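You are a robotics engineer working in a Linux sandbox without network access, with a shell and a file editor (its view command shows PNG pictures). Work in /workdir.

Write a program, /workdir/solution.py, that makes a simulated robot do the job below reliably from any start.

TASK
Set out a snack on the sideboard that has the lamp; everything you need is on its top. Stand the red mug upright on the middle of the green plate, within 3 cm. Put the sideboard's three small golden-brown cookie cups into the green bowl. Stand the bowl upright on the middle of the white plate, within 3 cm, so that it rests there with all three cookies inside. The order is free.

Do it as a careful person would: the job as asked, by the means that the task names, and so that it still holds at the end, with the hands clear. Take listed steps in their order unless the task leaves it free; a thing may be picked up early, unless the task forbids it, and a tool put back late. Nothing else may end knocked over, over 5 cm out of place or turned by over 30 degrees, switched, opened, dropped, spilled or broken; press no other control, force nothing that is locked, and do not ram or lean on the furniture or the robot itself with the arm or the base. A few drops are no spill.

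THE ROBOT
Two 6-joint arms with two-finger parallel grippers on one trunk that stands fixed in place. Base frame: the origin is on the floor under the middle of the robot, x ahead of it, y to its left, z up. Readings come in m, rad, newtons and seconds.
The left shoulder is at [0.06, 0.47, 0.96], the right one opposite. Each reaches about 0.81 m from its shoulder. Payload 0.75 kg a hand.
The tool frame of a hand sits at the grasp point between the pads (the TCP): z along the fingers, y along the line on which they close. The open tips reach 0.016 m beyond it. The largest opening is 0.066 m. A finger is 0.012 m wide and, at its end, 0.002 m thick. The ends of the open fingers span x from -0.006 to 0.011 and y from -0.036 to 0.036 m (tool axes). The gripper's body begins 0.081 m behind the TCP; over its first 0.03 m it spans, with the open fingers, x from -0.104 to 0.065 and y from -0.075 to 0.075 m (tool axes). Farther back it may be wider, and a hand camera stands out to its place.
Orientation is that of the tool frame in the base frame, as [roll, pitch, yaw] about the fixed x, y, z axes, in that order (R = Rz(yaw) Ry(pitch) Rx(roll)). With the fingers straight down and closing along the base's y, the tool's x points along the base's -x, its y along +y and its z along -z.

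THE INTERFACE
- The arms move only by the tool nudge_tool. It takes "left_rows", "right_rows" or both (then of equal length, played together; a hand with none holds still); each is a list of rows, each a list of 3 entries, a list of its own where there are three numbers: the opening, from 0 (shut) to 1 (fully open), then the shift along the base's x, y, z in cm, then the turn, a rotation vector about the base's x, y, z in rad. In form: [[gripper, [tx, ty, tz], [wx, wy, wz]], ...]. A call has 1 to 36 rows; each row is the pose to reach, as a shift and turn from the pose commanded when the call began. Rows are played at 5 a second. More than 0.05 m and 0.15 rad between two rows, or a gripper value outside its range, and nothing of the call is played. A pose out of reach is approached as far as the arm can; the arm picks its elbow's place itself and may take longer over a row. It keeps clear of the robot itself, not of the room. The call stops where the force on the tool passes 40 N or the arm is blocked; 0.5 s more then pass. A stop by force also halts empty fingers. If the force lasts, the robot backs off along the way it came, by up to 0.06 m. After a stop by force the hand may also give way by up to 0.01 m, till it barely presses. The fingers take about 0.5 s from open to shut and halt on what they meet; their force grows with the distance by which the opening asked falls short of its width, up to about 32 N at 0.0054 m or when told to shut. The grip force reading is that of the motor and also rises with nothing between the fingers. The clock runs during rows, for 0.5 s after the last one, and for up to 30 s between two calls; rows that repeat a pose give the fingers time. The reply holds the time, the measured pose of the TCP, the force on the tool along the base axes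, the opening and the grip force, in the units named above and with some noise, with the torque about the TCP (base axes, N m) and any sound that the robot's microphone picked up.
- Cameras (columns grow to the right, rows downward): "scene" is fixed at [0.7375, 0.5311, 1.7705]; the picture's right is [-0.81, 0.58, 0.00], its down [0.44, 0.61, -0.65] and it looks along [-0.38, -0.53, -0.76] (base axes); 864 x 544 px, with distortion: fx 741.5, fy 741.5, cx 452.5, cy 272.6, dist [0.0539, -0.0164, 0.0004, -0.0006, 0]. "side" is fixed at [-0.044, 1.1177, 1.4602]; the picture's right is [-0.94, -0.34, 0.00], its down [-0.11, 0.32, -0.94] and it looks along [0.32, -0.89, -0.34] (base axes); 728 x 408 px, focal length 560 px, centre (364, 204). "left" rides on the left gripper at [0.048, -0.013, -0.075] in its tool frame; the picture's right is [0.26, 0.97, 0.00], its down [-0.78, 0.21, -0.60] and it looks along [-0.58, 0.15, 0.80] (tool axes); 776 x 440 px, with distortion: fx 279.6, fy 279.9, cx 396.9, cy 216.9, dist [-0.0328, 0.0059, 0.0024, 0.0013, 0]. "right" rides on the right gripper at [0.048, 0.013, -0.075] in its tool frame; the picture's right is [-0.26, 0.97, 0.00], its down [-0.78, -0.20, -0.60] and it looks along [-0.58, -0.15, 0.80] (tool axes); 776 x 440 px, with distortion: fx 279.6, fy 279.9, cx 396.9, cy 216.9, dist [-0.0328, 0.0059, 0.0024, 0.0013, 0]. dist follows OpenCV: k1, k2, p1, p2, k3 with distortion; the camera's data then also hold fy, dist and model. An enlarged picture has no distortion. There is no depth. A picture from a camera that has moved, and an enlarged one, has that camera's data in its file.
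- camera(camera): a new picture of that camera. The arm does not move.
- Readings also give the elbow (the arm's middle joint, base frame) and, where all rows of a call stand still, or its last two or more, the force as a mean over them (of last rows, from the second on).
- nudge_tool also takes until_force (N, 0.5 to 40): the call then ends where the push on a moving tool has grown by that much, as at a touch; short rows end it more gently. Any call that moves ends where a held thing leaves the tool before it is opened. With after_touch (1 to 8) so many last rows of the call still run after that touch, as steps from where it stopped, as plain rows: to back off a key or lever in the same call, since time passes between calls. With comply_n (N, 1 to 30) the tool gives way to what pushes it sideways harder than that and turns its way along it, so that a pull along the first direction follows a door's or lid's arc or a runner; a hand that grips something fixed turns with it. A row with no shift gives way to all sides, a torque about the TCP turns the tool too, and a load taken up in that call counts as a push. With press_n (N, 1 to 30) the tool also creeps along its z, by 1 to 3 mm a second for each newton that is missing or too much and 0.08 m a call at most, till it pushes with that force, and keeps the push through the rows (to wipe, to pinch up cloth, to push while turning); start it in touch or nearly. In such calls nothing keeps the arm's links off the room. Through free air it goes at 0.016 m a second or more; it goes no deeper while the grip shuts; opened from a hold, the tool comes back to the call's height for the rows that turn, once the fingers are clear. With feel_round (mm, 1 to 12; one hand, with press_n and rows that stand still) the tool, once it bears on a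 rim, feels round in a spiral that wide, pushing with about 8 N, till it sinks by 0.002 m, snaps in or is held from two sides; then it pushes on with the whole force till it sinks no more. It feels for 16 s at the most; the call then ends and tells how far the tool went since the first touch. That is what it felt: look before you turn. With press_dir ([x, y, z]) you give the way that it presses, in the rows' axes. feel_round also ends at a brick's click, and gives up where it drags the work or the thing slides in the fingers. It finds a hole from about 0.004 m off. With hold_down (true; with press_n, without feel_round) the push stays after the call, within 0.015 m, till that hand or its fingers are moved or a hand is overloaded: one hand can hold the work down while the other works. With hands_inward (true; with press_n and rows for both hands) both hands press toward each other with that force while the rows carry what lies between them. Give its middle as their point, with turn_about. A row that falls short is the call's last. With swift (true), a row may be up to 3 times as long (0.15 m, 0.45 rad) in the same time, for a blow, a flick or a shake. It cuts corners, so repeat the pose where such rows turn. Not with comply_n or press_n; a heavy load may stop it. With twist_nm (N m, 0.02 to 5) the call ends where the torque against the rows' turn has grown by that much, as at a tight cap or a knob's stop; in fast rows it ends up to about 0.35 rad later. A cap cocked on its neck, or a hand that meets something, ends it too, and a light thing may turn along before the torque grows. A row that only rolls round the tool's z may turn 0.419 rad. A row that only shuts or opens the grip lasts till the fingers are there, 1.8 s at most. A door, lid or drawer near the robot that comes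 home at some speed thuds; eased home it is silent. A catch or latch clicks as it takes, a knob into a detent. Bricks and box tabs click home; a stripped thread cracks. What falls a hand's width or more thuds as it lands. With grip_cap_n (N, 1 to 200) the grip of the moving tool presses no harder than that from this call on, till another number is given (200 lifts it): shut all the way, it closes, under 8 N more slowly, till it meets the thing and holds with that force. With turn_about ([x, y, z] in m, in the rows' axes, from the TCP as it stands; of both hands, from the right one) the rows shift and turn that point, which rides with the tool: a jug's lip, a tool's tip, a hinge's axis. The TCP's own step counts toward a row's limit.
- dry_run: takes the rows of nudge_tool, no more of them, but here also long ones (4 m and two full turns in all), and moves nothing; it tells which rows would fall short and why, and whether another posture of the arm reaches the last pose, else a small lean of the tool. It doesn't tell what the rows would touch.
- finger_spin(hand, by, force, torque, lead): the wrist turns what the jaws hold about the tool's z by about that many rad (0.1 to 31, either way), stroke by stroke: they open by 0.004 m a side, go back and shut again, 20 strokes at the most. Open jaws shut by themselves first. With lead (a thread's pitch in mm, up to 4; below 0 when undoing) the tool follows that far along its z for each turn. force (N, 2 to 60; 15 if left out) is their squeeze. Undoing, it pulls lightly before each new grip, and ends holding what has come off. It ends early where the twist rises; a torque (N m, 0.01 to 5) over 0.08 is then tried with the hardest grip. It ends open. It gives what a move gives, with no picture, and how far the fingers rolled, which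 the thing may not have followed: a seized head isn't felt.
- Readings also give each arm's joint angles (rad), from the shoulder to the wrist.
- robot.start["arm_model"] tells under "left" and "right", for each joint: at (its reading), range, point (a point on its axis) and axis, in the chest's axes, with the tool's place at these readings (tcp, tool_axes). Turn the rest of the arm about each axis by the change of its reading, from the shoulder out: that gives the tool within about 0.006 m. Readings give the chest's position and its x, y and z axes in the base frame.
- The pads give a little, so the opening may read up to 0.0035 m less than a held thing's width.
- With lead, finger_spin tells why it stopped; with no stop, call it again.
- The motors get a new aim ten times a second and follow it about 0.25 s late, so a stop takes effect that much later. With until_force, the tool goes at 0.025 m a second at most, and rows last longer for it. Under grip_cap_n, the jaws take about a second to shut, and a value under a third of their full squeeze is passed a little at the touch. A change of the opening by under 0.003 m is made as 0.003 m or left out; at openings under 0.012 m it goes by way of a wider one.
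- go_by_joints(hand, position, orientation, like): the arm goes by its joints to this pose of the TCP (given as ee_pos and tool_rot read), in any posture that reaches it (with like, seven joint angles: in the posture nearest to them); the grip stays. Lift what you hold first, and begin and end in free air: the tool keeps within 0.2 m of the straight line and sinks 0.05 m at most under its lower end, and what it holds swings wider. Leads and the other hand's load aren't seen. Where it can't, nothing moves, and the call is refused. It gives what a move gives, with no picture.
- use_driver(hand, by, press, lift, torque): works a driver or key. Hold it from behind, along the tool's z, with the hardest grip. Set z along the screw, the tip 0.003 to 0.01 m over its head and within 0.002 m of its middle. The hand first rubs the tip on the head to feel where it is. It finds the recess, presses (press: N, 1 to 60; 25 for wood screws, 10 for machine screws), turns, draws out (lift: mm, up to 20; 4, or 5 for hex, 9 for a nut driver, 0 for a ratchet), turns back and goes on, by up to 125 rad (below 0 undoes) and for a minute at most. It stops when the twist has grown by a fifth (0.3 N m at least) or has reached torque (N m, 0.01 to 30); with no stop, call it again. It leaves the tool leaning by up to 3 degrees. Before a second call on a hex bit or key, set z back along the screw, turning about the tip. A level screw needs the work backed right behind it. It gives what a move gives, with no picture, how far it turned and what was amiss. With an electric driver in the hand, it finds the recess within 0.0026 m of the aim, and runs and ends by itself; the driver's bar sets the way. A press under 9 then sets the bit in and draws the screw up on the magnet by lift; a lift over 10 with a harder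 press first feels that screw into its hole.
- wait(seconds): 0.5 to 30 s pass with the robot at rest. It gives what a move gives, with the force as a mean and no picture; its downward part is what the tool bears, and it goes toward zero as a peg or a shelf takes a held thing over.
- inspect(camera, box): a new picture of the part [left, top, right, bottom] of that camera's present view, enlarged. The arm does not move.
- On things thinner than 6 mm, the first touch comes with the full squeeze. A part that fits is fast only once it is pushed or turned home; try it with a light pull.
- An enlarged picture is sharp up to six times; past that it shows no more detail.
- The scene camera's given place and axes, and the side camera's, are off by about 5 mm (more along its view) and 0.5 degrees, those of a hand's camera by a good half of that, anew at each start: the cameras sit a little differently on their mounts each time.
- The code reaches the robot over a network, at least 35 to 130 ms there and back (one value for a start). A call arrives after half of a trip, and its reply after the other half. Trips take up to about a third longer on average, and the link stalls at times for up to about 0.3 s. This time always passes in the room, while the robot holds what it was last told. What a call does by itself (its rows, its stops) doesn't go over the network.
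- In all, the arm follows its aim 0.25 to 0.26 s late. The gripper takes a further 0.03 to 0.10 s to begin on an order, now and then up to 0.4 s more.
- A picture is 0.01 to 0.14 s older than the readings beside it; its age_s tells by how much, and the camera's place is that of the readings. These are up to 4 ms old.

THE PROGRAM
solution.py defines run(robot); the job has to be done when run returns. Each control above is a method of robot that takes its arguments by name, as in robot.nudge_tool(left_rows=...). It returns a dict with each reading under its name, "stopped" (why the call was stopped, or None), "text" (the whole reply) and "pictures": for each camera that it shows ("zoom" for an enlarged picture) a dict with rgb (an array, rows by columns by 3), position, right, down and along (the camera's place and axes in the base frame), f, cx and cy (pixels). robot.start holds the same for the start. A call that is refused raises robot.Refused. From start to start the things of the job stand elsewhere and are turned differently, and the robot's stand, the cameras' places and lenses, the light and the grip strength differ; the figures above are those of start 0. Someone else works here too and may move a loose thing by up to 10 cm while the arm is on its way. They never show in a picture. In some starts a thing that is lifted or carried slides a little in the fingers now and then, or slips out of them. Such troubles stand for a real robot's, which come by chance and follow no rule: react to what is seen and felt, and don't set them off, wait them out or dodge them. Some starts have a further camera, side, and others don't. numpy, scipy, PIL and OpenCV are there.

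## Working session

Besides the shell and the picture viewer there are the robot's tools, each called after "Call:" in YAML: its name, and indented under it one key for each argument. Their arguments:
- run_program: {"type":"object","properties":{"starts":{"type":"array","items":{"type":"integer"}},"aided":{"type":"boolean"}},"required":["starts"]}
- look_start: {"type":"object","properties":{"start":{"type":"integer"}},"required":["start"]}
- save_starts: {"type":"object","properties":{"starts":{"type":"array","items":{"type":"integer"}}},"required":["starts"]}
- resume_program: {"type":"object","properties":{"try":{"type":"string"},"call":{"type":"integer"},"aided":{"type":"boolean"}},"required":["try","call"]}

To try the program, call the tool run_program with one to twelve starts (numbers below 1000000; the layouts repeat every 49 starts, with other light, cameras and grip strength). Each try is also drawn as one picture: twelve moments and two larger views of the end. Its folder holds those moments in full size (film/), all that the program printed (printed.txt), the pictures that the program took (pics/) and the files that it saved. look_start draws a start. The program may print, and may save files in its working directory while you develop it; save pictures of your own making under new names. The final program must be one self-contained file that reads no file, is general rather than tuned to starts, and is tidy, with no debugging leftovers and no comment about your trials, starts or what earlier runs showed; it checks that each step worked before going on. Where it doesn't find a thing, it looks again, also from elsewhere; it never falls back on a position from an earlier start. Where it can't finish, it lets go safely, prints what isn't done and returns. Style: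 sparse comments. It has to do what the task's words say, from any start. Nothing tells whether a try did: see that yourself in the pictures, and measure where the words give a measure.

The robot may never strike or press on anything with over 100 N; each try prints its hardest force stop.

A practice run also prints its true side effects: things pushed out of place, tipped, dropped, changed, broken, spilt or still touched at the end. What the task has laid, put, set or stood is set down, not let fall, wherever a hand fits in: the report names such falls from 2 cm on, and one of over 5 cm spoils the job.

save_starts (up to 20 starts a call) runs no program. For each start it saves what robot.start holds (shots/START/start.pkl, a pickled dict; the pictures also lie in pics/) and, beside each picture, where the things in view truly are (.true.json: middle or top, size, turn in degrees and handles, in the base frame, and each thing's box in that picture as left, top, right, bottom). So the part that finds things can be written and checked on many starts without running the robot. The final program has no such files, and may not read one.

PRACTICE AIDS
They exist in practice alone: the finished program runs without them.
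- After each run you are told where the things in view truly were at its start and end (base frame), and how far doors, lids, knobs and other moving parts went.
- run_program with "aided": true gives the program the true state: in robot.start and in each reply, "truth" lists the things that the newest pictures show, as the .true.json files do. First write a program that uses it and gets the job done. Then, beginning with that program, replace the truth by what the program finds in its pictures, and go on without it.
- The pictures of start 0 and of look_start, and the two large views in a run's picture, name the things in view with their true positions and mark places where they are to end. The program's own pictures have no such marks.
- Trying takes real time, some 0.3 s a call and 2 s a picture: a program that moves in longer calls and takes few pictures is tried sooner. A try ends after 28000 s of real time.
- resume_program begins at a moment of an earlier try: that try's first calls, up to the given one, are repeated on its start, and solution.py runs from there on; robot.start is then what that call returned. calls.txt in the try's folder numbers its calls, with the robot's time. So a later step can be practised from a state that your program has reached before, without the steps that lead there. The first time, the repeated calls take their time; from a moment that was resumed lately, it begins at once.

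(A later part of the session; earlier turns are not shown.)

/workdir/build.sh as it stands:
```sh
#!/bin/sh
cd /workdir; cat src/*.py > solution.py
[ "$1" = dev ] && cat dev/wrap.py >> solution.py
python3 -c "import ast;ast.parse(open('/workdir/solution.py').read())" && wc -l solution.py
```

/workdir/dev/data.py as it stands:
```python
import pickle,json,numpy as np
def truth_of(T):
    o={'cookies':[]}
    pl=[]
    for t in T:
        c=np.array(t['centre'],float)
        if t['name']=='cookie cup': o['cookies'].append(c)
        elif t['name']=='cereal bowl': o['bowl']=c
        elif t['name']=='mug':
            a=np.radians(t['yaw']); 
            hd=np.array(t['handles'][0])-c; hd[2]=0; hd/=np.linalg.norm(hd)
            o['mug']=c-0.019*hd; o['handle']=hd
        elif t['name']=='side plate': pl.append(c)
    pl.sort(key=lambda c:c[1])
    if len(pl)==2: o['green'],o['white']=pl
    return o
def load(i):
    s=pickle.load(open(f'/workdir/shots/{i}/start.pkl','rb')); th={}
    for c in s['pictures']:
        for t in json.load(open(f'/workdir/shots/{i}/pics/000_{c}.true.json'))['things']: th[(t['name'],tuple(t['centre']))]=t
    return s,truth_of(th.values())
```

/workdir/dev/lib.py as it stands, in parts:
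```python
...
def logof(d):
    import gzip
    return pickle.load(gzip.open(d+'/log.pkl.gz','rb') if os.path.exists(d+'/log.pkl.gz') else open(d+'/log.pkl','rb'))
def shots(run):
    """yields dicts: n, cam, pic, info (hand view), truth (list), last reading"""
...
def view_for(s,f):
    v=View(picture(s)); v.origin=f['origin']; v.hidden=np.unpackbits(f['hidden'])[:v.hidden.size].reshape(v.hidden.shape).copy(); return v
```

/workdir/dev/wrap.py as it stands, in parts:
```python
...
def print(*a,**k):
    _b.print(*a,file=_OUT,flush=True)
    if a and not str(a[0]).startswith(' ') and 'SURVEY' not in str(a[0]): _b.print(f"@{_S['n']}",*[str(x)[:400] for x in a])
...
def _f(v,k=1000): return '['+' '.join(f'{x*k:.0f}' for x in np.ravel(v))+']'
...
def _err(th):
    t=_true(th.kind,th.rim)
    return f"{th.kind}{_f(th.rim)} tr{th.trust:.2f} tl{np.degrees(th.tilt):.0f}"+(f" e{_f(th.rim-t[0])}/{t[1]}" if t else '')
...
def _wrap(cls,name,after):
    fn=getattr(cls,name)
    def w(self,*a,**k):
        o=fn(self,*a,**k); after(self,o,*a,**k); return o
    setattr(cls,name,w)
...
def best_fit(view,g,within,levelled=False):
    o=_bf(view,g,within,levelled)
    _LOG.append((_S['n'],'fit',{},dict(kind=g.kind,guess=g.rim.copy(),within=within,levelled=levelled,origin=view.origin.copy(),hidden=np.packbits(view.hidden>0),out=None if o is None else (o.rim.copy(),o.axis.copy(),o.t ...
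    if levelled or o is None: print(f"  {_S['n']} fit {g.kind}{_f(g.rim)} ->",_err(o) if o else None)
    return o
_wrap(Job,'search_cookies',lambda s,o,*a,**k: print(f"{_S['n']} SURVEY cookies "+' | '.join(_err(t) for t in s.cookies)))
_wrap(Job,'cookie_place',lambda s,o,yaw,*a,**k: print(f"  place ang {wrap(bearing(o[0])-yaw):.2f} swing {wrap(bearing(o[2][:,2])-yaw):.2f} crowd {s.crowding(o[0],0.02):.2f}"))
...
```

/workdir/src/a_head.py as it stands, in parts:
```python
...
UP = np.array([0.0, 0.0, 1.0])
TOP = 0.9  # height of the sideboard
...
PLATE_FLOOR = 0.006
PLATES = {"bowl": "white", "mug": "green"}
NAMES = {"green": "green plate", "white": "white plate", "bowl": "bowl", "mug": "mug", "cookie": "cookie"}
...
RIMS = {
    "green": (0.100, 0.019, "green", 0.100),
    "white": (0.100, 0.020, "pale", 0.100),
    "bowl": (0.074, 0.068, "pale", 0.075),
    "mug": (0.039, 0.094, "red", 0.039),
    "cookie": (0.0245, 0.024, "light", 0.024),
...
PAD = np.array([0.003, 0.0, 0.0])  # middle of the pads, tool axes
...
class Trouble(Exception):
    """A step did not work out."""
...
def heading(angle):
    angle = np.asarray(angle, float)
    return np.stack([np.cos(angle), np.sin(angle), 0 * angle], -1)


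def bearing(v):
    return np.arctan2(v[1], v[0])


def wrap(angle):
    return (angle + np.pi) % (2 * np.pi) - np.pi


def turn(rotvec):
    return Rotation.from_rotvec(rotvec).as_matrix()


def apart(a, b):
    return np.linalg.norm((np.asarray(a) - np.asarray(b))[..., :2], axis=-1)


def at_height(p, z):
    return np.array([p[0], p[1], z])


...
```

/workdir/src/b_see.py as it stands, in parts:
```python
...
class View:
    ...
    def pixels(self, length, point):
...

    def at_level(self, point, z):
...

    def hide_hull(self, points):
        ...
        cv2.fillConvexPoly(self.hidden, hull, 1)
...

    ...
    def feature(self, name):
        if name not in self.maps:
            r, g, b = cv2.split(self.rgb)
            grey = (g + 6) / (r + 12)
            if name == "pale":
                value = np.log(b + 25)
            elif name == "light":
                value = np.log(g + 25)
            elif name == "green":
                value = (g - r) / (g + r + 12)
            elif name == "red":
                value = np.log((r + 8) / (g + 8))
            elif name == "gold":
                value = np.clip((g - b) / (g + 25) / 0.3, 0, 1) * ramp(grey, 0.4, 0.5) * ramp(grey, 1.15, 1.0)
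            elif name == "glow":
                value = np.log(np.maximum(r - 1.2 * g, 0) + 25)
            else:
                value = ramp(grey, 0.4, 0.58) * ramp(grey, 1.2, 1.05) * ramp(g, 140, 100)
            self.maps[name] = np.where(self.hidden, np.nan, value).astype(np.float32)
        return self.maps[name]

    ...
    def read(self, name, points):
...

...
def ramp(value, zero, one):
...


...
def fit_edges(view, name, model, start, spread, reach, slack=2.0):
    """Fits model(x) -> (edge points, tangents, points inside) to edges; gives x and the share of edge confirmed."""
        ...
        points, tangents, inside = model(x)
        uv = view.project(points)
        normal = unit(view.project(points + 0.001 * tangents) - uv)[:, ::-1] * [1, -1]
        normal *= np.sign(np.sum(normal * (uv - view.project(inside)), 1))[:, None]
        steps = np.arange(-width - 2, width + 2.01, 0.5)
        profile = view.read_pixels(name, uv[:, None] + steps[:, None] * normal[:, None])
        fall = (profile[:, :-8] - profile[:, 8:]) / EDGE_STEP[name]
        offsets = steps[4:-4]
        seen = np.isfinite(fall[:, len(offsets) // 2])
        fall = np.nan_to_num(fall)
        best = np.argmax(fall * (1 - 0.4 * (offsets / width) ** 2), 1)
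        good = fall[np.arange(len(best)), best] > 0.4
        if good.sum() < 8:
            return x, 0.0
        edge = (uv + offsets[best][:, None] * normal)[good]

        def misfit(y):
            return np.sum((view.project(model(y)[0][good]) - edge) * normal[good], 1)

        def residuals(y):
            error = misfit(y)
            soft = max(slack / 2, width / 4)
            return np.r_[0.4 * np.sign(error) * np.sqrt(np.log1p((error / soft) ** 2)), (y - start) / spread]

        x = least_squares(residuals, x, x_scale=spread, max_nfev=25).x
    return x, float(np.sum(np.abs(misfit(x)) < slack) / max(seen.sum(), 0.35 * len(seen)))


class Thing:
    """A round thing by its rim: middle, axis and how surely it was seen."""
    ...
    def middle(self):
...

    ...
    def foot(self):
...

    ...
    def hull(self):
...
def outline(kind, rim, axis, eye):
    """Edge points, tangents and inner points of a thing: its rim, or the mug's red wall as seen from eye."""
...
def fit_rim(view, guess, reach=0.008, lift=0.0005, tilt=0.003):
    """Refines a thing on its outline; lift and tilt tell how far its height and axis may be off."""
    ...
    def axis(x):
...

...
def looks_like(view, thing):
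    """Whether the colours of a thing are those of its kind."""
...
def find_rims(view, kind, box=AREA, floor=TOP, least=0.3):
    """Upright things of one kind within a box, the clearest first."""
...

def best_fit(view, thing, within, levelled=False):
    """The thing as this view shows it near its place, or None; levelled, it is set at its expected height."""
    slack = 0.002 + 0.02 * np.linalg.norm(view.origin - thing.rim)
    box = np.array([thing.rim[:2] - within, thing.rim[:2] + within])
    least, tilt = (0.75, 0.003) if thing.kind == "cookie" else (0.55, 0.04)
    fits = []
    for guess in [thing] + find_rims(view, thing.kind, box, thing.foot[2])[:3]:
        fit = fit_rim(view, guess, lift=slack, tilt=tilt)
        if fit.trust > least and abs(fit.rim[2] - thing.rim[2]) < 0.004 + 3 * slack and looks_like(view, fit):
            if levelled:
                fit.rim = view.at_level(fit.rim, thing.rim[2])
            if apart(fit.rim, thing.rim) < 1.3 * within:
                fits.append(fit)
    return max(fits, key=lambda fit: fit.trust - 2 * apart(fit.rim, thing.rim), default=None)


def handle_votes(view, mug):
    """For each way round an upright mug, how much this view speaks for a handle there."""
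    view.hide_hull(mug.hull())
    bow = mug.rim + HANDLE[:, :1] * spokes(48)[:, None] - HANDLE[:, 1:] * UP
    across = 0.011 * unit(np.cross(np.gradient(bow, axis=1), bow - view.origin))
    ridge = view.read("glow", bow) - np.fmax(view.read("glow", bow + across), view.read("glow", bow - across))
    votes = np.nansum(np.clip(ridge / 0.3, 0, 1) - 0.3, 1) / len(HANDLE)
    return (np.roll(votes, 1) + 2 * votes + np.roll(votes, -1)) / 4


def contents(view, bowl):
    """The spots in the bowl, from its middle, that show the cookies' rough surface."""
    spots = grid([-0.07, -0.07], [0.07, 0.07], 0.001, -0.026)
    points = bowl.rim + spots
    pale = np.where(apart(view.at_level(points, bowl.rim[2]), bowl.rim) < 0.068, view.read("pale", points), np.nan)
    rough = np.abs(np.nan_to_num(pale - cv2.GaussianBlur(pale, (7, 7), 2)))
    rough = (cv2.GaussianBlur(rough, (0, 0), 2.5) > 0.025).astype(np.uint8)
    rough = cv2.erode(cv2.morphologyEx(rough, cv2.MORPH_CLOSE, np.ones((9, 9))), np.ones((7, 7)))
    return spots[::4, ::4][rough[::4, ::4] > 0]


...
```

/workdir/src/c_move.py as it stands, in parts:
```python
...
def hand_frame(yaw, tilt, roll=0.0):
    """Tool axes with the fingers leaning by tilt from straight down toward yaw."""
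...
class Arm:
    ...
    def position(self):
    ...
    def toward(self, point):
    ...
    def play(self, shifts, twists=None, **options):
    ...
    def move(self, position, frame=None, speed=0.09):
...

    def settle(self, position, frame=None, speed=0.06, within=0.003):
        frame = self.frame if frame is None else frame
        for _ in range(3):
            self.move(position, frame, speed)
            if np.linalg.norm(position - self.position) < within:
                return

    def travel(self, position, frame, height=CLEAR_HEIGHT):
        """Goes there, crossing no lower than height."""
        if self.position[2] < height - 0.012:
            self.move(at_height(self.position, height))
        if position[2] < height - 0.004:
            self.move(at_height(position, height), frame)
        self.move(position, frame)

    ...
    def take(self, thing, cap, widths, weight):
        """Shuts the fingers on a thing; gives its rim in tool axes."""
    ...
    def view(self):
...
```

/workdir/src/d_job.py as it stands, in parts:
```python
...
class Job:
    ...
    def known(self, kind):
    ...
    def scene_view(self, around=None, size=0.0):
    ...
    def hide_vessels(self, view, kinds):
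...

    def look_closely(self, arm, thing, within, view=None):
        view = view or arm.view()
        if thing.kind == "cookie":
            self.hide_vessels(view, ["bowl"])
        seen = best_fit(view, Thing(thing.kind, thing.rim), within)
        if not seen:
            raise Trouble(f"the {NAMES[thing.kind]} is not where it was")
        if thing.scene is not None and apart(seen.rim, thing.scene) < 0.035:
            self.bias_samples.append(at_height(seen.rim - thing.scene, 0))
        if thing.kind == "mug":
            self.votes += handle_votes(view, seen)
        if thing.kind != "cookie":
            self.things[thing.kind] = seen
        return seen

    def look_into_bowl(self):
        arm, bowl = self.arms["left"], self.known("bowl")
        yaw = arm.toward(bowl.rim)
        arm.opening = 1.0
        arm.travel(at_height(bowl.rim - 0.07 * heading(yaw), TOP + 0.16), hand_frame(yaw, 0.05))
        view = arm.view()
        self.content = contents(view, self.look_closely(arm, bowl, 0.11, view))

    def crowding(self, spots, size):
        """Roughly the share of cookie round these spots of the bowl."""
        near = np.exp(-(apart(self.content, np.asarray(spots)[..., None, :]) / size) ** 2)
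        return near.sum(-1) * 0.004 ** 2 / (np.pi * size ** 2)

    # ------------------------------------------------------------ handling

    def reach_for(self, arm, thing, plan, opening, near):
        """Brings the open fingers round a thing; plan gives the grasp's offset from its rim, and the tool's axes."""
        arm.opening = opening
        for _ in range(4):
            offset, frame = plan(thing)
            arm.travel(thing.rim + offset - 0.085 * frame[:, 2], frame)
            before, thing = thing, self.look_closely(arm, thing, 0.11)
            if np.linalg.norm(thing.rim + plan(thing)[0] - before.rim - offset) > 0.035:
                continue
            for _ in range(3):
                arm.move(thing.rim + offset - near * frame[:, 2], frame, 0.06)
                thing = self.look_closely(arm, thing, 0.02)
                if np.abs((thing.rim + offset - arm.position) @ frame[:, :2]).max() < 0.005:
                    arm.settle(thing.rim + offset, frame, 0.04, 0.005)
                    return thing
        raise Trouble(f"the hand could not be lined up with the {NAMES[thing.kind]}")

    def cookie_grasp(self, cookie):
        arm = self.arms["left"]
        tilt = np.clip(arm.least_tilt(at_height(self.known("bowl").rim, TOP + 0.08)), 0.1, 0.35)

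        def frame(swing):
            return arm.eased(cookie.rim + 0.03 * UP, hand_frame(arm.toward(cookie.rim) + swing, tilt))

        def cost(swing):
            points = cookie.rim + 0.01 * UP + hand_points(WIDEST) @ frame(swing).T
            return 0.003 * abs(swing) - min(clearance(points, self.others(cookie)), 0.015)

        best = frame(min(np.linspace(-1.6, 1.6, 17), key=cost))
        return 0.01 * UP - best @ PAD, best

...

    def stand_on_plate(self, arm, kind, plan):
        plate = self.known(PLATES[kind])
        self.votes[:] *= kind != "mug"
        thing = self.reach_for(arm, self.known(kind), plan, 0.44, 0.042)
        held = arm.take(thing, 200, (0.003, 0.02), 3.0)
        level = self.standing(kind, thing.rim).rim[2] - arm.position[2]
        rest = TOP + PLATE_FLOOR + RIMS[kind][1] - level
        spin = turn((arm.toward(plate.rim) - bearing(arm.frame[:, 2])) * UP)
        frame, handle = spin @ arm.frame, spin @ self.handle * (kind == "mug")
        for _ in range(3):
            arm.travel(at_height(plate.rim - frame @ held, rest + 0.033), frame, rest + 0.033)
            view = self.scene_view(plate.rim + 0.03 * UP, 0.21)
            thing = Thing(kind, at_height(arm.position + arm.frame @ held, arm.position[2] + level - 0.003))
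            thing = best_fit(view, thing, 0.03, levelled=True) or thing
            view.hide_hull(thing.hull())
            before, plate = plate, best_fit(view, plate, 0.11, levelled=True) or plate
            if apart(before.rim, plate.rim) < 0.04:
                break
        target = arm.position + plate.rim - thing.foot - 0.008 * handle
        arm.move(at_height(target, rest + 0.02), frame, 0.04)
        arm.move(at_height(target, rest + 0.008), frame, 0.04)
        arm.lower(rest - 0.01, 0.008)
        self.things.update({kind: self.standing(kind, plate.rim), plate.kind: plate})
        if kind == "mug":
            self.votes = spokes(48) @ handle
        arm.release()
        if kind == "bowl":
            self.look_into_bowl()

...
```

View /workdir/dev/t.png

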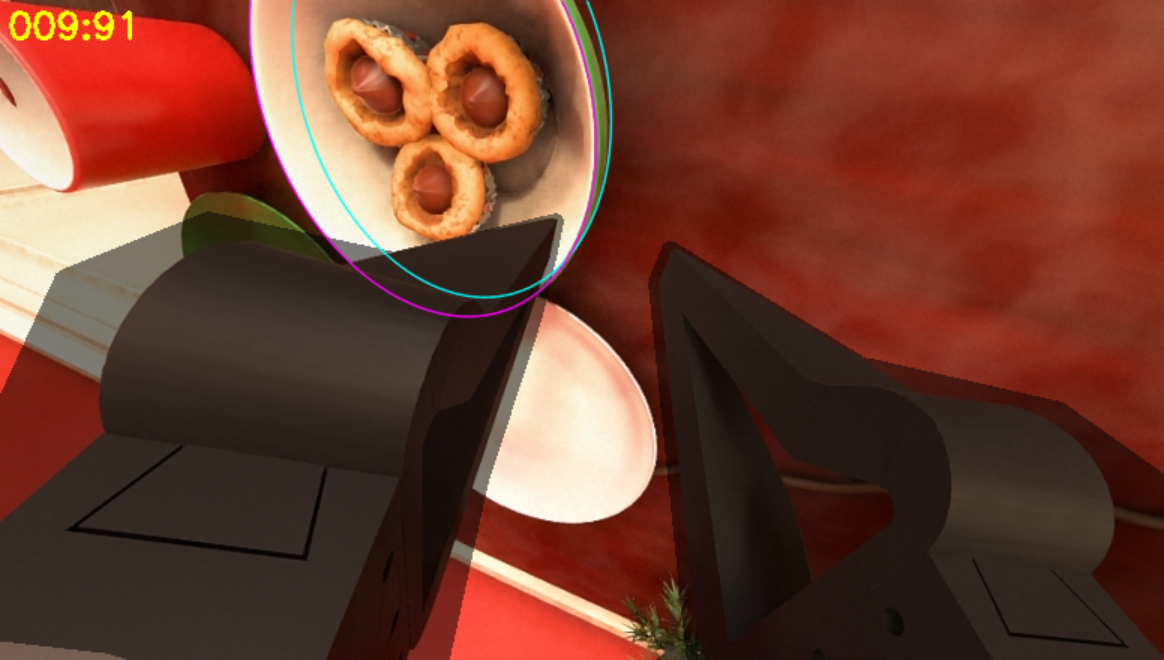

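```bash
cd /workdir; python3 - <<'E'
p='src/b_see.py'; s=open(p).read()
s=s.replace('''            if name == "pale":
                value = np.log(b + 25)
''','''            if name == "pale":
                value = np.log(b * ramp((b + 5) / (r + 5), 0.2, 0.42) + 25)
            elif name == "blue":
                value = np.log(b + 25)
''')
s=s.replace('view.read("pale", points), np.nan)','view.read("blue", points), np.nan)')
s=s.replace('''        seen = np.isfinite(fall[:, len(offsets) // 2])
''','''        seen = np.isfinite(fall[:, len(offsets) // 2])
        if name == "pale":
            seen &= ~(profile[:, [0, -1]].min(1) > np.log(150))
''')
s=s.replace("return x, float(np.sum(np.abs(misfit(x)) < slack) / max(seen.sum(), 0.35 * len(seen)))",
 "return x, float(np.sum(np.abs(misfit(x)) < slack) / max(np.sum(seen | good), 0.3 * len(seen)))")
a=s.index('def best_fit'); b=s.index('def handle_votes')
s=s[:a]+'''def best_fit(view, thing, within, levelled=False):
    """The thing as this view shows it near its place, or None; levelled, it is set at its expected height."""
    ray = view.origin - thing.rim
    slack = 0.002 + 0.03 * np.hypot(*ray[:2]) + 0.015 * abs(ray[2])
    box = np.array([thing.rim[:2] - within, thing.rim[:2] + within])
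    least, tilt = (0.75, 0.003) if thing.kind == "cookie" else (0.55, 0.05)
    lifts = np.arange(-2, 3) * slack if ray[2] < 0.4 and thing.kind != "cookie" else [0]
    guesses = [guess for lift in lifts for guess in find_rims(view, thing.kind, box, thing.foot[2] + lift)[:3]]
    guesses.sort(key=lambda guess: apart(guess.rim, thing.rim) - guess.trust)
    fits = []
    for guess, reach in [(thing, 0.008), (thing, 0.016)] + [(guess, 0.008) for guess in guesses[:4]]:
        fit = fit_rim(view, Thing(thing.kind, guess.rim, thing.axis), reach, slack, tilt)
        if fit.trust > least and abs(fit.rim[2] - thing.rim[2]) < 0.004 + 3 * slack and looks_like(view, fit):
            if levelled:
                fit.rim = view.at_level(fit.rim, thing.rim[2])
            if apart(fit.rim, thing.rim) < 1.3 * within:
                fits.append(fit)
    return max(fits, key=lambda fit: fit.trust - 2 * apart(fit.rim, thing.rim), default=None)


'''+s[b:]
open(p,'w').write(s)
E
cd dev; cat > reg.py <<'E'
from lib import *
import sys,time
kinds=sys.argv[1].split(','); runs=sys.argv[2:]
H={'cookie':0.004,'bowl':0.034,'mug':0.047,'green':0.009,'white':0.009}
dirs=sorted(d for r in runs for d in glob.glob(f'/workdir/runs/{r}*'))
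st={}
for d in dirs:
    for s in shots(d):
        for f in s['fits']:
            if f['kind'] not in kinds: continue
            v=view_for(s,f); t0=time.time(); o=best_fit(v,Thing(f['kind'],f['guess'],f.get('axis',UP)),f['within'],f['levelled']); dt=time.time()-t0
            T=truth_of(s['truth']) if s['truth'] else {}; k=f['kind']; t=T.get(k)
            if k=='cookie' and T.get('cookies'): t=min(T['cookies'],key=lambda c:apart(c,f['guess'] if o is None else o.rim))
            e=None if o is None or t is None else (o.rim-t-H[k]*UP)*1000
            old=f['out']; ch=(o is None)!=(old is None) or (o is not None and np.linalg.norm(o.rim-old[0])>0.005)
            if o is not None: st.setdefault((k,s['cam']=='scene'),[]).append((o.trust,dt))
            if ch or (o is not None and o.trust<0.72) or (o is None and t is not None and apart(t,f['guess'])<f['within']):
                print(s['run'],s['n'],s['cam'],k,'old',None if old is None else (np.round(old[0]*1000).astype(int).tolist(),round(old[2],2)),'new',None if o is None else (np.round(o.rim*1000).astype(int).tolist(),round(o.trust,2),round(np.degrees(o.tilt))),'e',e)
for k,v in st.items(): v=np.array(v); print(k,len(v),np.round(np.percentile(v[:,0],[0,5,25,50]),2).tolist(),'t',round(v[:,1].mean(),2))
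E
time python3 reg.py bowl,white 009
```

```text
009_start4 88 left bowl old ([393, -1, 968], 1.03) new ([388, 3, 969], 0.97, 0) e [-3.2  8.7  1.5]
009_start4 93 scene bowl old ([649, 46, 1001], 0.67) new ([628, 48, 1001], 0.88, 5) e [ 13.   30.3 -22. ]
009_start4 131 scene bowl old ([637, 47, 1000], 0.78) new ([619, 46, 1000], 1.0, 5) e [  5.3  22.3 -12.8]
009_start5 104 left bowl old None new ([378, 37, 978], 0.83, 3) e [ -1.5 -12.8   9.7]
009_start5 118 left bowl old ([379, 37, 978], 0.56) new ([382, 41, 964], 0.8, 1) e [ 1.8 -8.5 -4. ]
009_start7 91 left bowl old ([381, 16, 968], 0.81) new ([374, 48, 982], 1.0, 4) e [-5.7 -1.1 13.8]
009_start7 93 left bowl old None new ([393, 25, 974], 0.83, 5) e [ 12.5 -23.5   5.5]
009_start8 93 left bowl old ([320, 44, 967], 0.9) new ([328, 38, 962], 0.98, 4) e [ 5.5  3.  -6.5]
009_start9 87 left bowl old ([376, 50, 971], 1.03) new ([372, 53, 972], 1.0, 2) e [-8.3  3.9  4. ]
('bowl', True) 38 [0.88, 0.9, 0.98, 0.99] t 0.14
('white', True) 38 [0.99, 0.99, 1.0, 1.0] t 0.11
('bowl', False) 70 [0.8, 0.9, 0.99, 1.0] t 0.55
real	0m52.010s
user	0m51.729s
sys	0m0.368s
```

```bash
cd /workdir/dev; cat > t12.py <<'E'
from lib import *
import sys
def fit_piv(view,guess,pivot,znom,lift=0.003,tilt=0.05):
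    def pose(x):
        R=turn([x[3],x[4],0]); return pivot+R@(x[:3]-pivot),R[:,2]
    start=np.r_[guess.rim[:2],znom,0,0]
    # begin at the free fit
    w=np.cross(UP,guess.axis); R=turn(w); x0=np.r_[pivot+R.T@(guess.rim-pivot),w[:2]]
    best=None
    for reach in (10,25):
        x,t=fit_edges(view,RIMS[guess.kind][2],lambda x:outline(guess.kind,*pose(x),view.origin),start,np.array([0.05,0.05,lift,tilt,tilt]),reach,max(2.0,view.pixels(0.001,guess.rim)))
        if best is None or t>best[1]: best=(x,t)
    return best
kind=sys.argv[1]; E=[]
for d in sorted(glob.glob('/workdir/runs/009*')):
    print(d[-10:])
    for s in shots(d):
        for f in s['fits']:
            if f['kind']!=kind or s['cam']=='scene' or not f['out']: continue
            v=view_for(s,f); T=truth_of(s['truth']); t=T[kind]+(0.034 if kind=='bowl' else 0.047)*UP
            o=best_fit(v,Thing(kind,f['guess']),f['within'])
            x,tr=fit_piv(v,o,s['info']['p'],t[2])
            E.append(np.r_[o.rim-t,x[:3]-t]*1000)
            print('  ',s['n'],(s['info']['p']-t)*1000,'free',(o.rim-t)*1000,o.axis[:2]*57,round(o.trust,2),' piv',(x[:3]-t)*1000,np.array([x[4],-x[3]])*57,round(tr,2))
print(np.sqrt((np.array(E)**2).mean(0)))
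E
python3 t12.py bowl
```

```text
009_start4
   19 [-8.8 38.4 50.8] free [ 2.2  7.7 -1.9] [ 2.2 -1. ] 0.94  piv [ 2.4  9.1 -2.3] [1.4 0.1] 0.97
   32 [-37.5  63.7  95.5] free [-0.1 10.9 -4.9] [-0.3  1.1] 1.0  piv [ 0.1 11.3 -2.9] [0.4 0.1] 0.99
   42 [-27.7  41.7  55.1] free [ 0.2 10.  -3.5] [0.4 0.1] 0.99  piv [ 0.7  9.9 -2.7] [ 0.6 -0.1] 0.99
   55 [-40.1  66.7  99. ] free [-0.8 11.6 -4.2] [0.1 0.5] 1.0  piv [ 0.1 11.6 -2.5] [ 0.7 -0.1] 1.0
   65 [-24.7  43.6  52.9] free [ 0.3 10.5 -3.2] [0.5 0.1] 0.99  piv [ 0.9 10.5 -2.7] [ 0.7 -0. ] 1.0
   77 [-39.2  66.5  98. ] free [-0.8 11.3 -4.2] [0.1 0.8] 1.0  piv [-0.  11.8 -2.6] [0.7 0.1] 0.99
   86 [ 21.5 108.9  63.2] free [-0.3  4.7 -1.2] [2.3 0.5] 1.0  piv [ 1.7  5.5 -0. ] [ 2.3 -0.2] 1.0
   88 [15.4 87.6 20.7] free [-3.2  8.7  1.5] [0.4 0. ] 0.97  piv [-2.8  8.9  0.1] [0.5 0.5] 0.97
   108 [-22.5  73.3  84.3] free [-0.8  5.1 -5.3] [ 0.8 -0.7] 0.99  piv [-0.1  3.9 -3.2] [ 0.8 -1.1] 0.99
   117 [-75.8  80.6  56.7] free [  2.4   6.1 -10.4] [ 0.1 -0.2] 1.0  piv [ 0.6  4.9 -1.8] [ 1.8 -1.3] 1.0
   120 [-120.    21.6   37.9] free [ 4.3 13.6 -8.7] [ 0.6 -0.4] 0.98  piv [ 1.9 13.4 -1.1] [1.9 0.4] 1.0
   124 [-76.2  86.1  48.9] free [ 3.   6.4 -9.5] [ 0.3 -0.3] 0.97  piv [ 1.2  6.2 -1.1] [ 2.  -0.9] 0.97
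   126 [-60.7  64.5  11.1] free [ 4.8  7.1 -8.2] [ 0.7 -0.2] 0.97  piv [ 2.6  6.3 -2.1] [ 1.8 -1.2] 0.97
   143 [-30.9  66.8  82.1] free [-0.6  5.3 -6.4] [ 1.  -0.9] 1.0  piv [ 1.2  3.8 -4.2] [ 1.2 -1.1] 1.0
   152 [-76.7  80.1  55.3] free [ 1.8  6.2 -9.8] [ 0.7 -0.4] 1.0  piv [ 0.6  4.8 -1.7] [ 2.  -1.3] 1.0
   154 [-67.1  67.8  11.8] free [ 4.6  6.3 -9.1] [1.6 0.3] 1.0  piv [-2.   5.7  0.1] [1.  3.7] 0.85
   156 [-57.   63.4  14. ] free [ 4.7  6.1 -9. ] [ 0.7 -0.3] 0.98  piv [ 1.5  4.6 -2.2] [ 1.9 -1.5] 0.9
   173 [-43.5  63.3  85.7] free [-0.6  5.7 -6.9] [ 1.1 -0.9] 1.0  piv [ 1.7  4.2 -4.4] [ 1.5 -1. ] 0.99
009_start5
   19 [-26.5  47.3  54.6] free [ 0.1  1.5 -1.8] [-2.5 -0.7] 1.0  piv [-2.3  0.6 -1.9] [-2.4 -0.9] 1.0
   31 [-43.2  57.9  94.8] free [ 0.8  2.3 -2.1] [-2.9 -0.1] 1.0  piv [-3.4  1.4 -2.3] [-2.3 -0.6] 1.0
   45 [-40.7  56.3  87.6] free [ 1.6  1.1 -1.8] [-2.7 -0.2] 1.0  piv [-2.4  0.1 -2.1] [-2.4 -0.7] 1.0
   57 [-23.3  33.3  54.6] free [ 1.   0.8 -0.5] [-2.  -1.3] 1.0  piv [-1.  -0.4 -0.4] [-2.  -1.3] 1.0
   70 [-39.4  58.3  94.6] free [ 1.1  2.6 -2. ] [-2.8 -0.4] 1.0  piv [-3.   1.5 -1.9] [-2.3 -0.7] 1.0
   80 [-23.1  35.   51.8] free [ 1.2  0.9 -0.3] [-2.  -1.2] 1.0  piv [-0.7 -0.3 -0.3] [-2.1 -1.3] 1.0
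   93 [-40.1  56.4  94.2] free [ 1.2  2.4 -2.2] [-2.6 -0.3] 1.0  piv [-2.8  1.2 -1.9] [-2.2 -0.8] 1.0
   102 [-102.2   17.8   59.3] free [ -1.3 -10.2   8.6] [-2.6 -2.2] 1.0  piv [ -3.9 -11.5   1.4] [-3.7 -2.5] 0.97
   113 [-40.6  57.9  88.3] free [ 1.4  1.5 -1.9] [-2.8 -0.1] 1.0  piv [-2.6  0.8 -2.2] [-2.4 -0.6] 1.0
   116 [-100.3   19.1   58.8] free [-0.4 -9.1  7.7] [-2.8 -2.4] 1.0  piv [ -3.3 -10.6   1.3] [-3.7 -2.3] 1.0
   118 [-84.4   3.3  29.1] free [ 1.8 -8.5 -4. ] [ 0.4 -1. ] 0.8  piv [  0.4 -10.5   0.2] [-0.8 -0.9] 0.76
   137 [-59.8  50.   83.2] free [-0.1  0.2 -1.3] [-3.1 -3.3] 0.99  piv [-4.7 -4.9 -1.1] [-3.  -3.4] 0.99
009_start6
   19 [-27.4  42.7  56.8] free [-3.1 -2.2  2.9] [-1.2  1.4] 0.98  piv [-4.3 -0.9  0.9] [-1.3  1.5] 1.0
   32 [-44.8  53.2  96. ] free [-3.3 -4.4  3.2] [-1.4  1.4] 0.99  piv [-5.9 -2.1  0.5] [-1.6  1.4] 0.99
   42 [-27.7  29.4  53.6] free [-2.5 -3.   2.5] [-1.   0.9] 0.98  piv [-3.4 -1.9  1.2] [-1.   1.1] 0.98
   55 [-44.3  53.4  94.2] free [-3.4 -4.2  3.4] [-1.5  1.3] 0.99  piv [-5.9 -1.9  0.6] [-1.7  1.5] 0.99
   65 [-28.9  27.   56.9] free [-1.7 -3.5  2.3] [-0.9  1. ] 1.0  piv [-2.8 -2.5  1. ] [-1.1  1.1] 1.0
   77 [-41.2  54.1  92.8] free [-2.6 -4.5  2.7] [-1.3  1.3] 1.0  piv [-5.1 -2.3  0.6] [-1.4  1.3] 1.0
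   86 [17.9 98.1 59.9] free [-2.7  0.7  3.9] [-2.3  1.9] 1.0  piv [-5.   2.8  0.4] [-2.3  2.3] 1.0
   88 [17.1 83.1 23.7] free [-0.2 -0.6  3.7] [-1.   0.3] 1.0  piv [ 0.4 -0.9  1. ] [-0.9  1.1] 1.0
   104 [-55.3  38.5  84.4] free [ 1.  -2.9  4.3] [-2.   0.2] 0.99  piv [-1.9 -2.5  1.7] [-2.2  0.3] 0.99
009_start7
   19 [-19.6  34.2  55.9] free [-6.9 -3.   5. ] [1.8 2.7] 1.0  piv [-5.4 -0.4  3.2] [1.6 2.9] 1.0
   32 [-46.6  52.6  94. ] free [-9.5 -5.9  3.2] [0.9 3.9] 1.0  piv [-7.9  0.1  0.6] [1.1 3.7] 1.0
   44 [-33.5  24.4  53.4] free [-6.8 -3.4  4.2] [1.8 2.6] 1.0  piv [-5.5 -1.1  3.2] [1.4 2.7] 1.0
   57 [-49.2  51.5  94.5] free [-10.1  -5.8   4.1] [1.2 3.6] 0.99  piv [-8.5  0.1  0.8] [0.9 3.7] 1.0
   69 [-32.1  27.9  51.8] free [-7.  -3.4  4.5] [1.6 2.5] 1.0  piv [-5.8 -1.1  3.3] [1.4 2.7] 1.0
   82 [-50.4  53.9  94.7] free [-10.6  -5.4   3.7] [1.1 3.4] 1.0  piv [-8.8  0.5  0.6] [1.1 3.7] 1.0
   91 [10.8 97.7 62.2] free [-5.7 -1.1 13.8] [-0.9  3.8] 1.0  piv [-5.5  2.9  1.8] [-0.6  5.5] 1.0
   102 [-47.5  54.6  90.7] free [-10.6  -5.6   3.8] [1.2 3.6] 1.0  piv [-8.8  0.   0.7] [1.2 3.7] 1.0
   105 [ 9.9 95.1 65.4] free [-6.1 -0.8 14.5] [-0.6  3.3] 1.0  piv [-5.2  3.   2. ] [-0.3  5.4] 1.0
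   107 [14.9 80.8 34.8] free [-5.4  1.  14.1] [-0.5  2.4] 1.0  piv [-2.2 -1.9  0.4] [-0.8  0.2] 0.76
   125 [-62.3  35.8  83.4] free [-3.8 -4.4  3.6] [-0.3  2.6] 0.99  piv [-4.3 -0.7  1.3] [-0.4  2.6] 0.99
009_start8
   19 [-14.9  36.7  56. ] free [ 5.9 11.5 -2. ] [ 0.8 -1.2] 1.0  piv [ 6.7 10.1 -1. ] [ 0.8 -1.3] 1.0
   31 [-32.1  70.9  92.5] free [ 7.3 15.4 -2.6] [ 0.1 -1.1] 1.0  piv [ 7.6 13.5 -1. ] [ 0.2 -1.2] 1.0
   41 [-14.5  50.7  55.3] free [ 7.1 11.6 -3.4] [ 0.3 -0.4] 0.98  piv [ 7.6 10.9 -2.4] [ 0.5 -0.7] 0.95
   53 [-29.3  73.4  95.7] free [ 8.1 14.8 -3.6] [-0.1 -0.4] 0.99  piv [ 8.  13.3 -1.1] [ 0.3 -1. ] 0.98
   71 [-16.2  45.3  53.1] free [ 6.7 11.9 -2.8] [ 0.6 -0.7] 1.0  piv [ 7.4 11.2 -1.8] [ 0.7 -0.8] 0.98
   84 [-37.4  68.4  93.2] free [ 6.2 15.6 -2.8] [ 0.3 -0.9] 0.99  piv [ 6.6 13.6 -0.9] [ 0.4 -1.2] 0.97
   93 [ 30.8 110.7  64.4] free [ 5.5  3.  -6.5] [ 4.3 -0.2] 0.98  piv [ 9.3  3.4 -0.5] [ 4.2 -2. ] 1.0
   95 [17.4 90.5 20.8] free [-1.8 10.2  1.2] [ 0.6 -2.8] 0.88  piv [-0.1  9.6 -0.2] [ 1.7 -1.1] 0.9
   112 [-57.8  55.6  82.6] free [ 2.3  8.9 -6.2] [1.7 0.5] 0.99  piv [ 4.9  9.5 -3.2] [2.1 0.2] 0.99
009_start9
   19 [-26.8  24.2  51.4] free [-3.6  5.5  0.2] [2. 0.] 1.0  piv [-1.9  5.5  1. ] [ 2. -0.] 1.0
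   31 [-47.9  61.1  92.3] free [-5.9  4.9 -4.2] [0.1 1.9] 1.0  piv [-4.9  6.7 -1.5] [1.3 0.8] 1.0
   41 [-34.5  35.6  56.2] free [-4.4  5.6 -0.6] [1.5 0.1] 1.0  piv [-2.9  5.7  0. ] [1.5 0.1] 1.0
   53 [-46.7  60.1  92.5] free [-6.7  5.1 -2.9] [0.6 1.6] 1.0  piv [-4.9  6.9 -1.4] [1.4 1. ] 0.99
   65 [-31.2  37.8  52.4] free [-4.2  5.4 -0.4] [1.7 0.3] 1.0  piv [-2.7  5.5  0.3] [1.6 0.2] 1.0
   78 [-46.7  64.5  94.4] free [-6.5  4.9 -3.2] [0.6 1.6] 1.0  piv [-4.8  6.9 -1.8] [1.4 1. ] 1.0
   87 [ -5.8 109.1  57.2] free [-8.3  3.9  4. ] [0.1 1.9] 1.0  piv [-8.4  5.7  0.2] [-0.  2.] 1.0
   89 [-6.9 86.4 23.3] free [-5.6  4.   2.5] [0.3 1.9] 1.0  piv [-6.   4.6  0.6] [0.1 1.6] 1.0
   107 [-55.2  40.9  81.6] free [-4.2  3.2 -2.8] [1.2 0.3] 0.99  piv [-2.3  3.8 -1.2] [1.5 0.3] 1.0
[4.7 7.  5.4 4.5 6.7 1.8]
```

```bash
cd /workdir; python3 - <<'E'
p='src/d_job.py'; s=open(p).read()
a=s.index('    def look_closely'); b=s.index('    def crowding')
s=s[:a]+'''    def look_closely(self, arm, thing, within, view=None):
        view = view or arm.view()
        if thing.kind == "cookie":
            self.hide_vessels(view, ["bowl"])
        standing = self.standing(thing.kind, thing.rim)
        seen = best_fit(view, standing, within)
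        if not seen:
            raise Trouble(f"the {NAMES[thing.kind]} is not where it was")
        if thing.scene is not None and apart(seen.rim, thing.scene) < 0.035:
            self.bias_samples.append(at_height(seen.rim - thing.scene, 0))
        if thing.kind == "mug":
            self.votes += handle_votes(view, seen)
        if thing.kind == "bowl" and arm.opening == 1:
            self.content = contents(view, seen)
        # Most of a seen change in height comes from the wrist's play.
        level = standing.rim[2] + np.clip(0.4 * (seen.rim[2] - standing.rim[2]), -0.005, 0.005)
        if thing.kind == "cookie":
            return Thing("cookie", view.at_level(seen.rim, level))
        self.things[thing.kind] = Thing(thing.kind, at_height(seen.rim, level), trust=seen.trust)
        return self.things[thing.kind]

    def look_into_bowl(self):
        arm, bowl = self.arms["left"], self.known("bowl")
        yaw = arm.toward(bowl.rim)
        arm.opening = 1.0
        arm.travel(at_height(bowl.rim - 0.07 * heading(yaw), TOP + 0.16), hand_frame(yaw, 0.05))
        self.look_closely(arm, bowl, 0.11)

'''+s[b:]
s=s.replace("cookie.rim + 0.01 * UP + hand_points","cookie.rim + 0.007 * UP + hand_points").replace("return 0.01 * UP - best @ PAD, best","return 0.007 * UP - best @ PAD, best")
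s=s.replace("arm.settle(thing.rim + offset, frame, 0.04, 0.005)","arm.slide_in(thing.rim + offset, frame)")
a=s.index('    def stand_on_plate'); b=s.index('        target = arm.position + plate.rim')
s=s[:a]+'''    def sight_held(self, arm, guess, level, plate):
        """The held thing and its plate from one picture; level is the rim's height over the fingers."""
        view = self.scene_view(plate.rim + 0.03 * UP, 0.21)
        thing = best_fit(view, guess, 0.03, levelled=True) or guess
        view.hide_hull(thing.hull())
        slope = thing.axis[:2] @ (arm.position - thing.rim)[:2]
        thing.rim = view.at_level(thing.rim, arm.position[2] + level + slope)
        return thing, best_fit(view, plate, 0.11, levelled=True)

    def stand_on_plate(self, arm, kind, plan):
        plate = self.known(PLATES[kind])
        self.votes[:] *= kind != "mug"
        thing = self.reach_for(arm, self.known(kind), plan, 0.44, 0.042)
        held, axis = arm.take(thing, 200, (0.003, 0.02), 3.0), UP @ arm.frame
        level = self.standing(kind, thing.rim).rim[2] - arm.position[2]
        rest = TOP + PLATE_FLOOR + RIMS[kind][1] - level
        spin = turn((arm.toward(plate.rim) - bearing(arm.frame[:, 2])) * UP)
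        frame, handle = spin @ arm.frame, spin @ self.handle * (kind == "mug")
        for _ in range(3):
            arm.travel(at_height(plate.rim - frame @ held, rest + 0.033), frame, rest + 0.033)
            guess = Thing(kind, arm.position + arm.frame @ held, arm.frame @ axis)
            before, (thing, plate) = plate, self.sight_held(arm, guess, level, plate)
            if plate is None:
                raise Trouble(f"the {NAMES[before.kind]} is not where it was")
            if apart(before.rim, plate.rim) < 0.04:
                break
'''+s[b:]
open(p,'w').write(s)
p='src/c_move.py'; s=open(p).read()
a=s.index('    def settle'); b=s.index('    def travel')
s=s[:a]+'''    def slide_in(self, position, frame):
        for _ in range(2):
            self.move(position, frame, 0.04)
            short = np.linalg.norm(position - self.position)
            if short > 0.014:
                raise Trouble(f"something is in the way of the {self.name} hand")
            if short < 0.005:
                return

'''+s[b:]
open(p,'w').write(s)
p='dev/wrap.py'; s=open(p).read()
s=s.replace("guess=g.rim.copy(),","guess=g.rim.copy(),axis=g.axis.copy(),")
s=s.replace("_wrap(Job,'search_cookies'","""_wrap(Job,'sight_held',lambda s,o,*a,**k: print(f"  held {_err(o[0])} foot{_f(o[0].foot)}"))
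_wrap(Job,'search_cookies'""")
open(p,'w').write(s)
E
./build.sh dev; cd dev; cat > t13.py <<'E'
from lib import *
import sys
for d in sorted(glob.glob(f'/workdir/runs/{sys.argv[1]}*')):
    L=logof(d)
    for s in shots(d):
        if s['cam']=='scene' and len(s['fits'])==2:
            f=s['fits'][0]; kind=f['kind']; h='left' if kind=='bowl' else 'right'
            g=[e for e in L if e[1]=='nudge_tool' and e[0]<s['n'] and e[2].get('grip_cap_n')==200][-1][3]
            p0,R0=pose(g,h); p,R=pose(s['last'],h); T0=truth_of(g['truth']); 
            z0=0.9+RIMS[kind][1]+0.006*(apart(T0[kind],T0[PLATES[kind]])<0.08); level=z0-p0[2]
            ax=R@(UP@R0); v=view_for(s,f); guess=Thing(kind,f['guess'],ax); guess.rim[2]=p[2]+level+ax[:2]@(p-guess.rim)[:2]
            th=best_fit(v,guess,0.03,True); v.hide_hull(th.hull())
            th.rim=v.at_level(th.rim,p[2]+level+th.axis[:2]@(p-th.rim)[:2])
            pl=best_fit(v,Thing(PLATES[kind],s['fits'][1]['guess']),0.11,True); T=truth_of(s['truth'])
            print(s['run'],s['n'],kind,'err',((pl.rim-th.middle)-(T[PLATES[kind]]-T[kind]))[:2]*1000,'z',round((th.middle[2]-T[kind][2])*1000),round(th.trust,2),round(pl.trust,2),'tilt',round(np.degrees(th.tilt)),round(np.degrees(guess.tilt)),[t['tilt'] for t in s['truth'] if kind in t['name']])
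E
python3 t13.py 009
```

```text
1063 solution.py
009_start4 93 bowl err [-6.2 -3.6] z -4 1.0 1.0 tilt 12 10 [12]
009_start4 131 bowl err [-0.4  1.5] z 3 0.99 1.0 tilt 11 4 [11]
009_start4 161 bowl err [0.1 1.3] z 3 1.0 1.0 tilt 9 2 [9]
009_start4 188 mug err [-0.3 -0.2] z -1 0.77 1.0 tilt 1 1 [1]
009_start5 123 bowl err [-0.7 -2.2] z -3 0.89 1.0 tilt 2 0 [2]
009_start5 152 mug err [1.4 0.4] z 1 0.94 1.0 tilt 6 0 [7]
009_start6 93 bowl err [-1.5 -1.1] z 0 1.0 1.0 tilt 1 0 [1]
009_start6 119 mug err [ 0.1 -5.5] z 7 0.9 0.85 tilt 3 1 [11]
009_start7 112 bowl err [-0.4  1. ] z -3 1.0 1.0 tilt 3 1 [3]
009_start7 140 mug err [0.1 2.3] z 2 1.0 1.0 tilt 3 1 [4]
009_start8 100 bowl err [0.1 0.2] z -1 1.0 1.0 tilt 1 1 [2]
009_start8 127 mug err [0.3 1.4] z 0 0.89 1.0 tilt 3 2 [3]
009_start9 94 bowl err [1.4 2.2] z -2 1.0 1.0 tilt 3 0 [3]
009_start9 122 mug err [0.4 1.7] z 0 0.98 1.0 tilt 2 2 [3]
```

```bash
cd /workdir; tail -42 runs/009_start6/log.txt | cut -c1-150; grep -h "look mug" runs/009*/log.txt | cut -c1-150
```

```text
   95 138s l mv[550 110 967] e[0 1 -1] F[26 -18 -1] g8.8
  99 lower [949 8] True at[550 110 960]
  100 grip (0.42,) g28.0 f0.0 at[550 110 962]
   101 144s l mv[534 121 1014] e[1 -3 0] F[3 -1 -6] g28.0
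   102 145s l mv[536 118 1040] e[-2 1 2] F[-18 14 -9] g66.0
   103 151s l mv[551 111 1060] e[2 0 -1] F[-21 14 -10] g66.0
  104 look bowl[609 70 979] tr1.00 tl2 e[1 -3 4]/1 mt0.98
  104 content 439 filled 3
  handle [0 0 0]
   105 156s l mv[189 244 1090] e[-2 2 8] F[7 -9 5] g66.0
  107 fit bowl[609 70 974] -> bowl[607 72 974] tr0.99 tl1 e[-1 -1 -1]/1
  108 fit mug[385 -155 994] -> mug[382 -165 994] tr1.00 tl1 e[-0 -4 0]/0
  109 fit green[600 -132 919] -> green[600 -133 919] tr1.00 tl1 e[-0 2 0]/0
  110 fit white[608 72 920] -> white[608 71 920] tr1.00 tl0 e[-2 1 0]/1
110 SURVEY bias[0 -11] bowl[607 72 974] tr0.99 tl1 e[-1 -1 -1]/1 | mug[382 -165 994] tr1.00 tl1 e[-0 -4 0]/0 | green[600 -133 919] tr1.00 tl1 e[-0 2 0
   111 162s r mv[324 -169 1052] e[1 -1 -3] F[1 -1 6] g28.8
  112 look mug[394 -153 992] tr0.71 tl5 e[12 8 -2]/0 mt0.88 handle[13 -99] v0.35
   113 164s r mv[353 -141 1015] e[1 2 -3] F[-8 -9 -2] g28.8
  114 look mug[391 -151 992] tr0.75 tl3 e[9 10 -2]/0 mt0.88 handle[13 -99] v0.58
   115 166s r mv[367 -123 979] e[-1 -3 -3] F[-8 -10 5] g28.8
  116 grip (0, 200) g8.8 f27.2 at[367 -124 976]
      ~117 mug [387 -172 987] tilt 11 d40
   117 169s r mv[367 -124 1015] e[-1 1 8] F[2 1 -12] g7.2
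      ~118 mug [597 -156 977] tilt 11 d211
   118 172s r mv[582 -101 1015] e[1 -1 -2] F[-22 -15 -10] g7.2
  119 fit mug[600 -134 1028] -> mug[598 -134 1028] tr0.88 tl2 e[-1 3 4]/11
  119 fit green[600 -133 919] -> green[601 -133 919] tr0.85 tl0 e[1 2 0]/0
      ~120 mug [596 -145 967] tilt 10 d15
   120 174s r mv[582 -94 1002] e[-1 2 1] F[-19 -15 -8] g7.2
      ~121 mug [597 -148 955] tilt 10 d12
   121 176s r mv[582 -94 990] e[1 -1 1] F[2 2 5] g7.2
  125 lower [972 8] True at[582 -90 985]
  126 grip (0.42,) g27.2 f0.0 at[583 -92 984]
   127 182s r mv[560 -106 1032] e[2 -1 3] F[15 14 0] g27.2
  handle [-13 -99 0]
   128 187s r mv[267 -313 1090] e[-4 0 7] F[10 7 5] g27.2
  130 fit bowl[607 72 974] -> bowl[608 73 974] tr0.99 tl1 e[0 -0 -1]/1
  131 fit mug[600 -135 1000] -> mug[597 -126 1000] tr1.00 tl1 e[1 -1 -1]/0
  132 fit green[600 -132 919] -> green[601 -133 919] tr1.00 tl1 e[1 2 0]/0
  133 fit white[608 72 920] -> white[609 71 920] tr1.00 tl0 e[-1 1 0]/1
133 SURVEY bias[1 -11] bowl[608 73 974] tr0.99 tl1 e[0 -0 -1]/1 | mug[597 -126 1000] tr1.00 tl1 e[1 -1 -1]/0 | green[601 -133 919] tr1.00 tl1 e[1 2 0]
END 133 calls 187s real 258
  181 look mug[397 -227 990] tr0.95 tl4 e[9 -4 -4]/0 mt0.89 handle[13 -99] v0.49
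  183 look mug[397 -226 989] tr0.90 tl4 e[9 -3 -5]/0 mt0.89 handle[13 -99] v0.95
  145 look mug[321 -106 995] tr0.79 tl2 e[-3 -3 1]/0 mt0.86 handle[-13 -99] v0.14
  147 look mug[323 -108 996] tr0.92 tl2 e[-1 -5 2]/0 mt0.86 handle[-13 -99] v0.31
  112 look mug[394 -153 992] tr0.71 tl5 e[12 8 -2]/0 mt0.88 handle[13 -99] v0.35
  114 look mug[391 -151 992] tr0.75 tl3 e[9 10 -2]/0 mt0.88 handle[13 -99] v0.58
  133 look mug[399 -151 993] tr0.82 tl2 e[4 2 -1]/0 mt0.82 handle[-0 -100] v0.46
  135 look mug[401 -152 991] tr0.89 tl1 e[6 1 -3]/0 mt0.82 handle[-0 -100] v0.93
  120 look mug[368 -140 994] tr0.84 tl1 e[2 -2 -0]/0 mt0.83 handle[-0 -100] v0.31
  122 look mug[368 -140 994] tr0.93 tl2 e[2 -2 -0]/0 mt0.83 handle[-0 -100] v0.65
  115 look mug[395 -98 997] tr0.86 tl1 e[-2 -1 3]/0 mt0.86 handle[-13 -99] v0.36
  117 look mug[396 -99 997] tr0.90 tl2 e[-1 -2 3]/0 mt0.86 handle[-13 -99] v0.72
```

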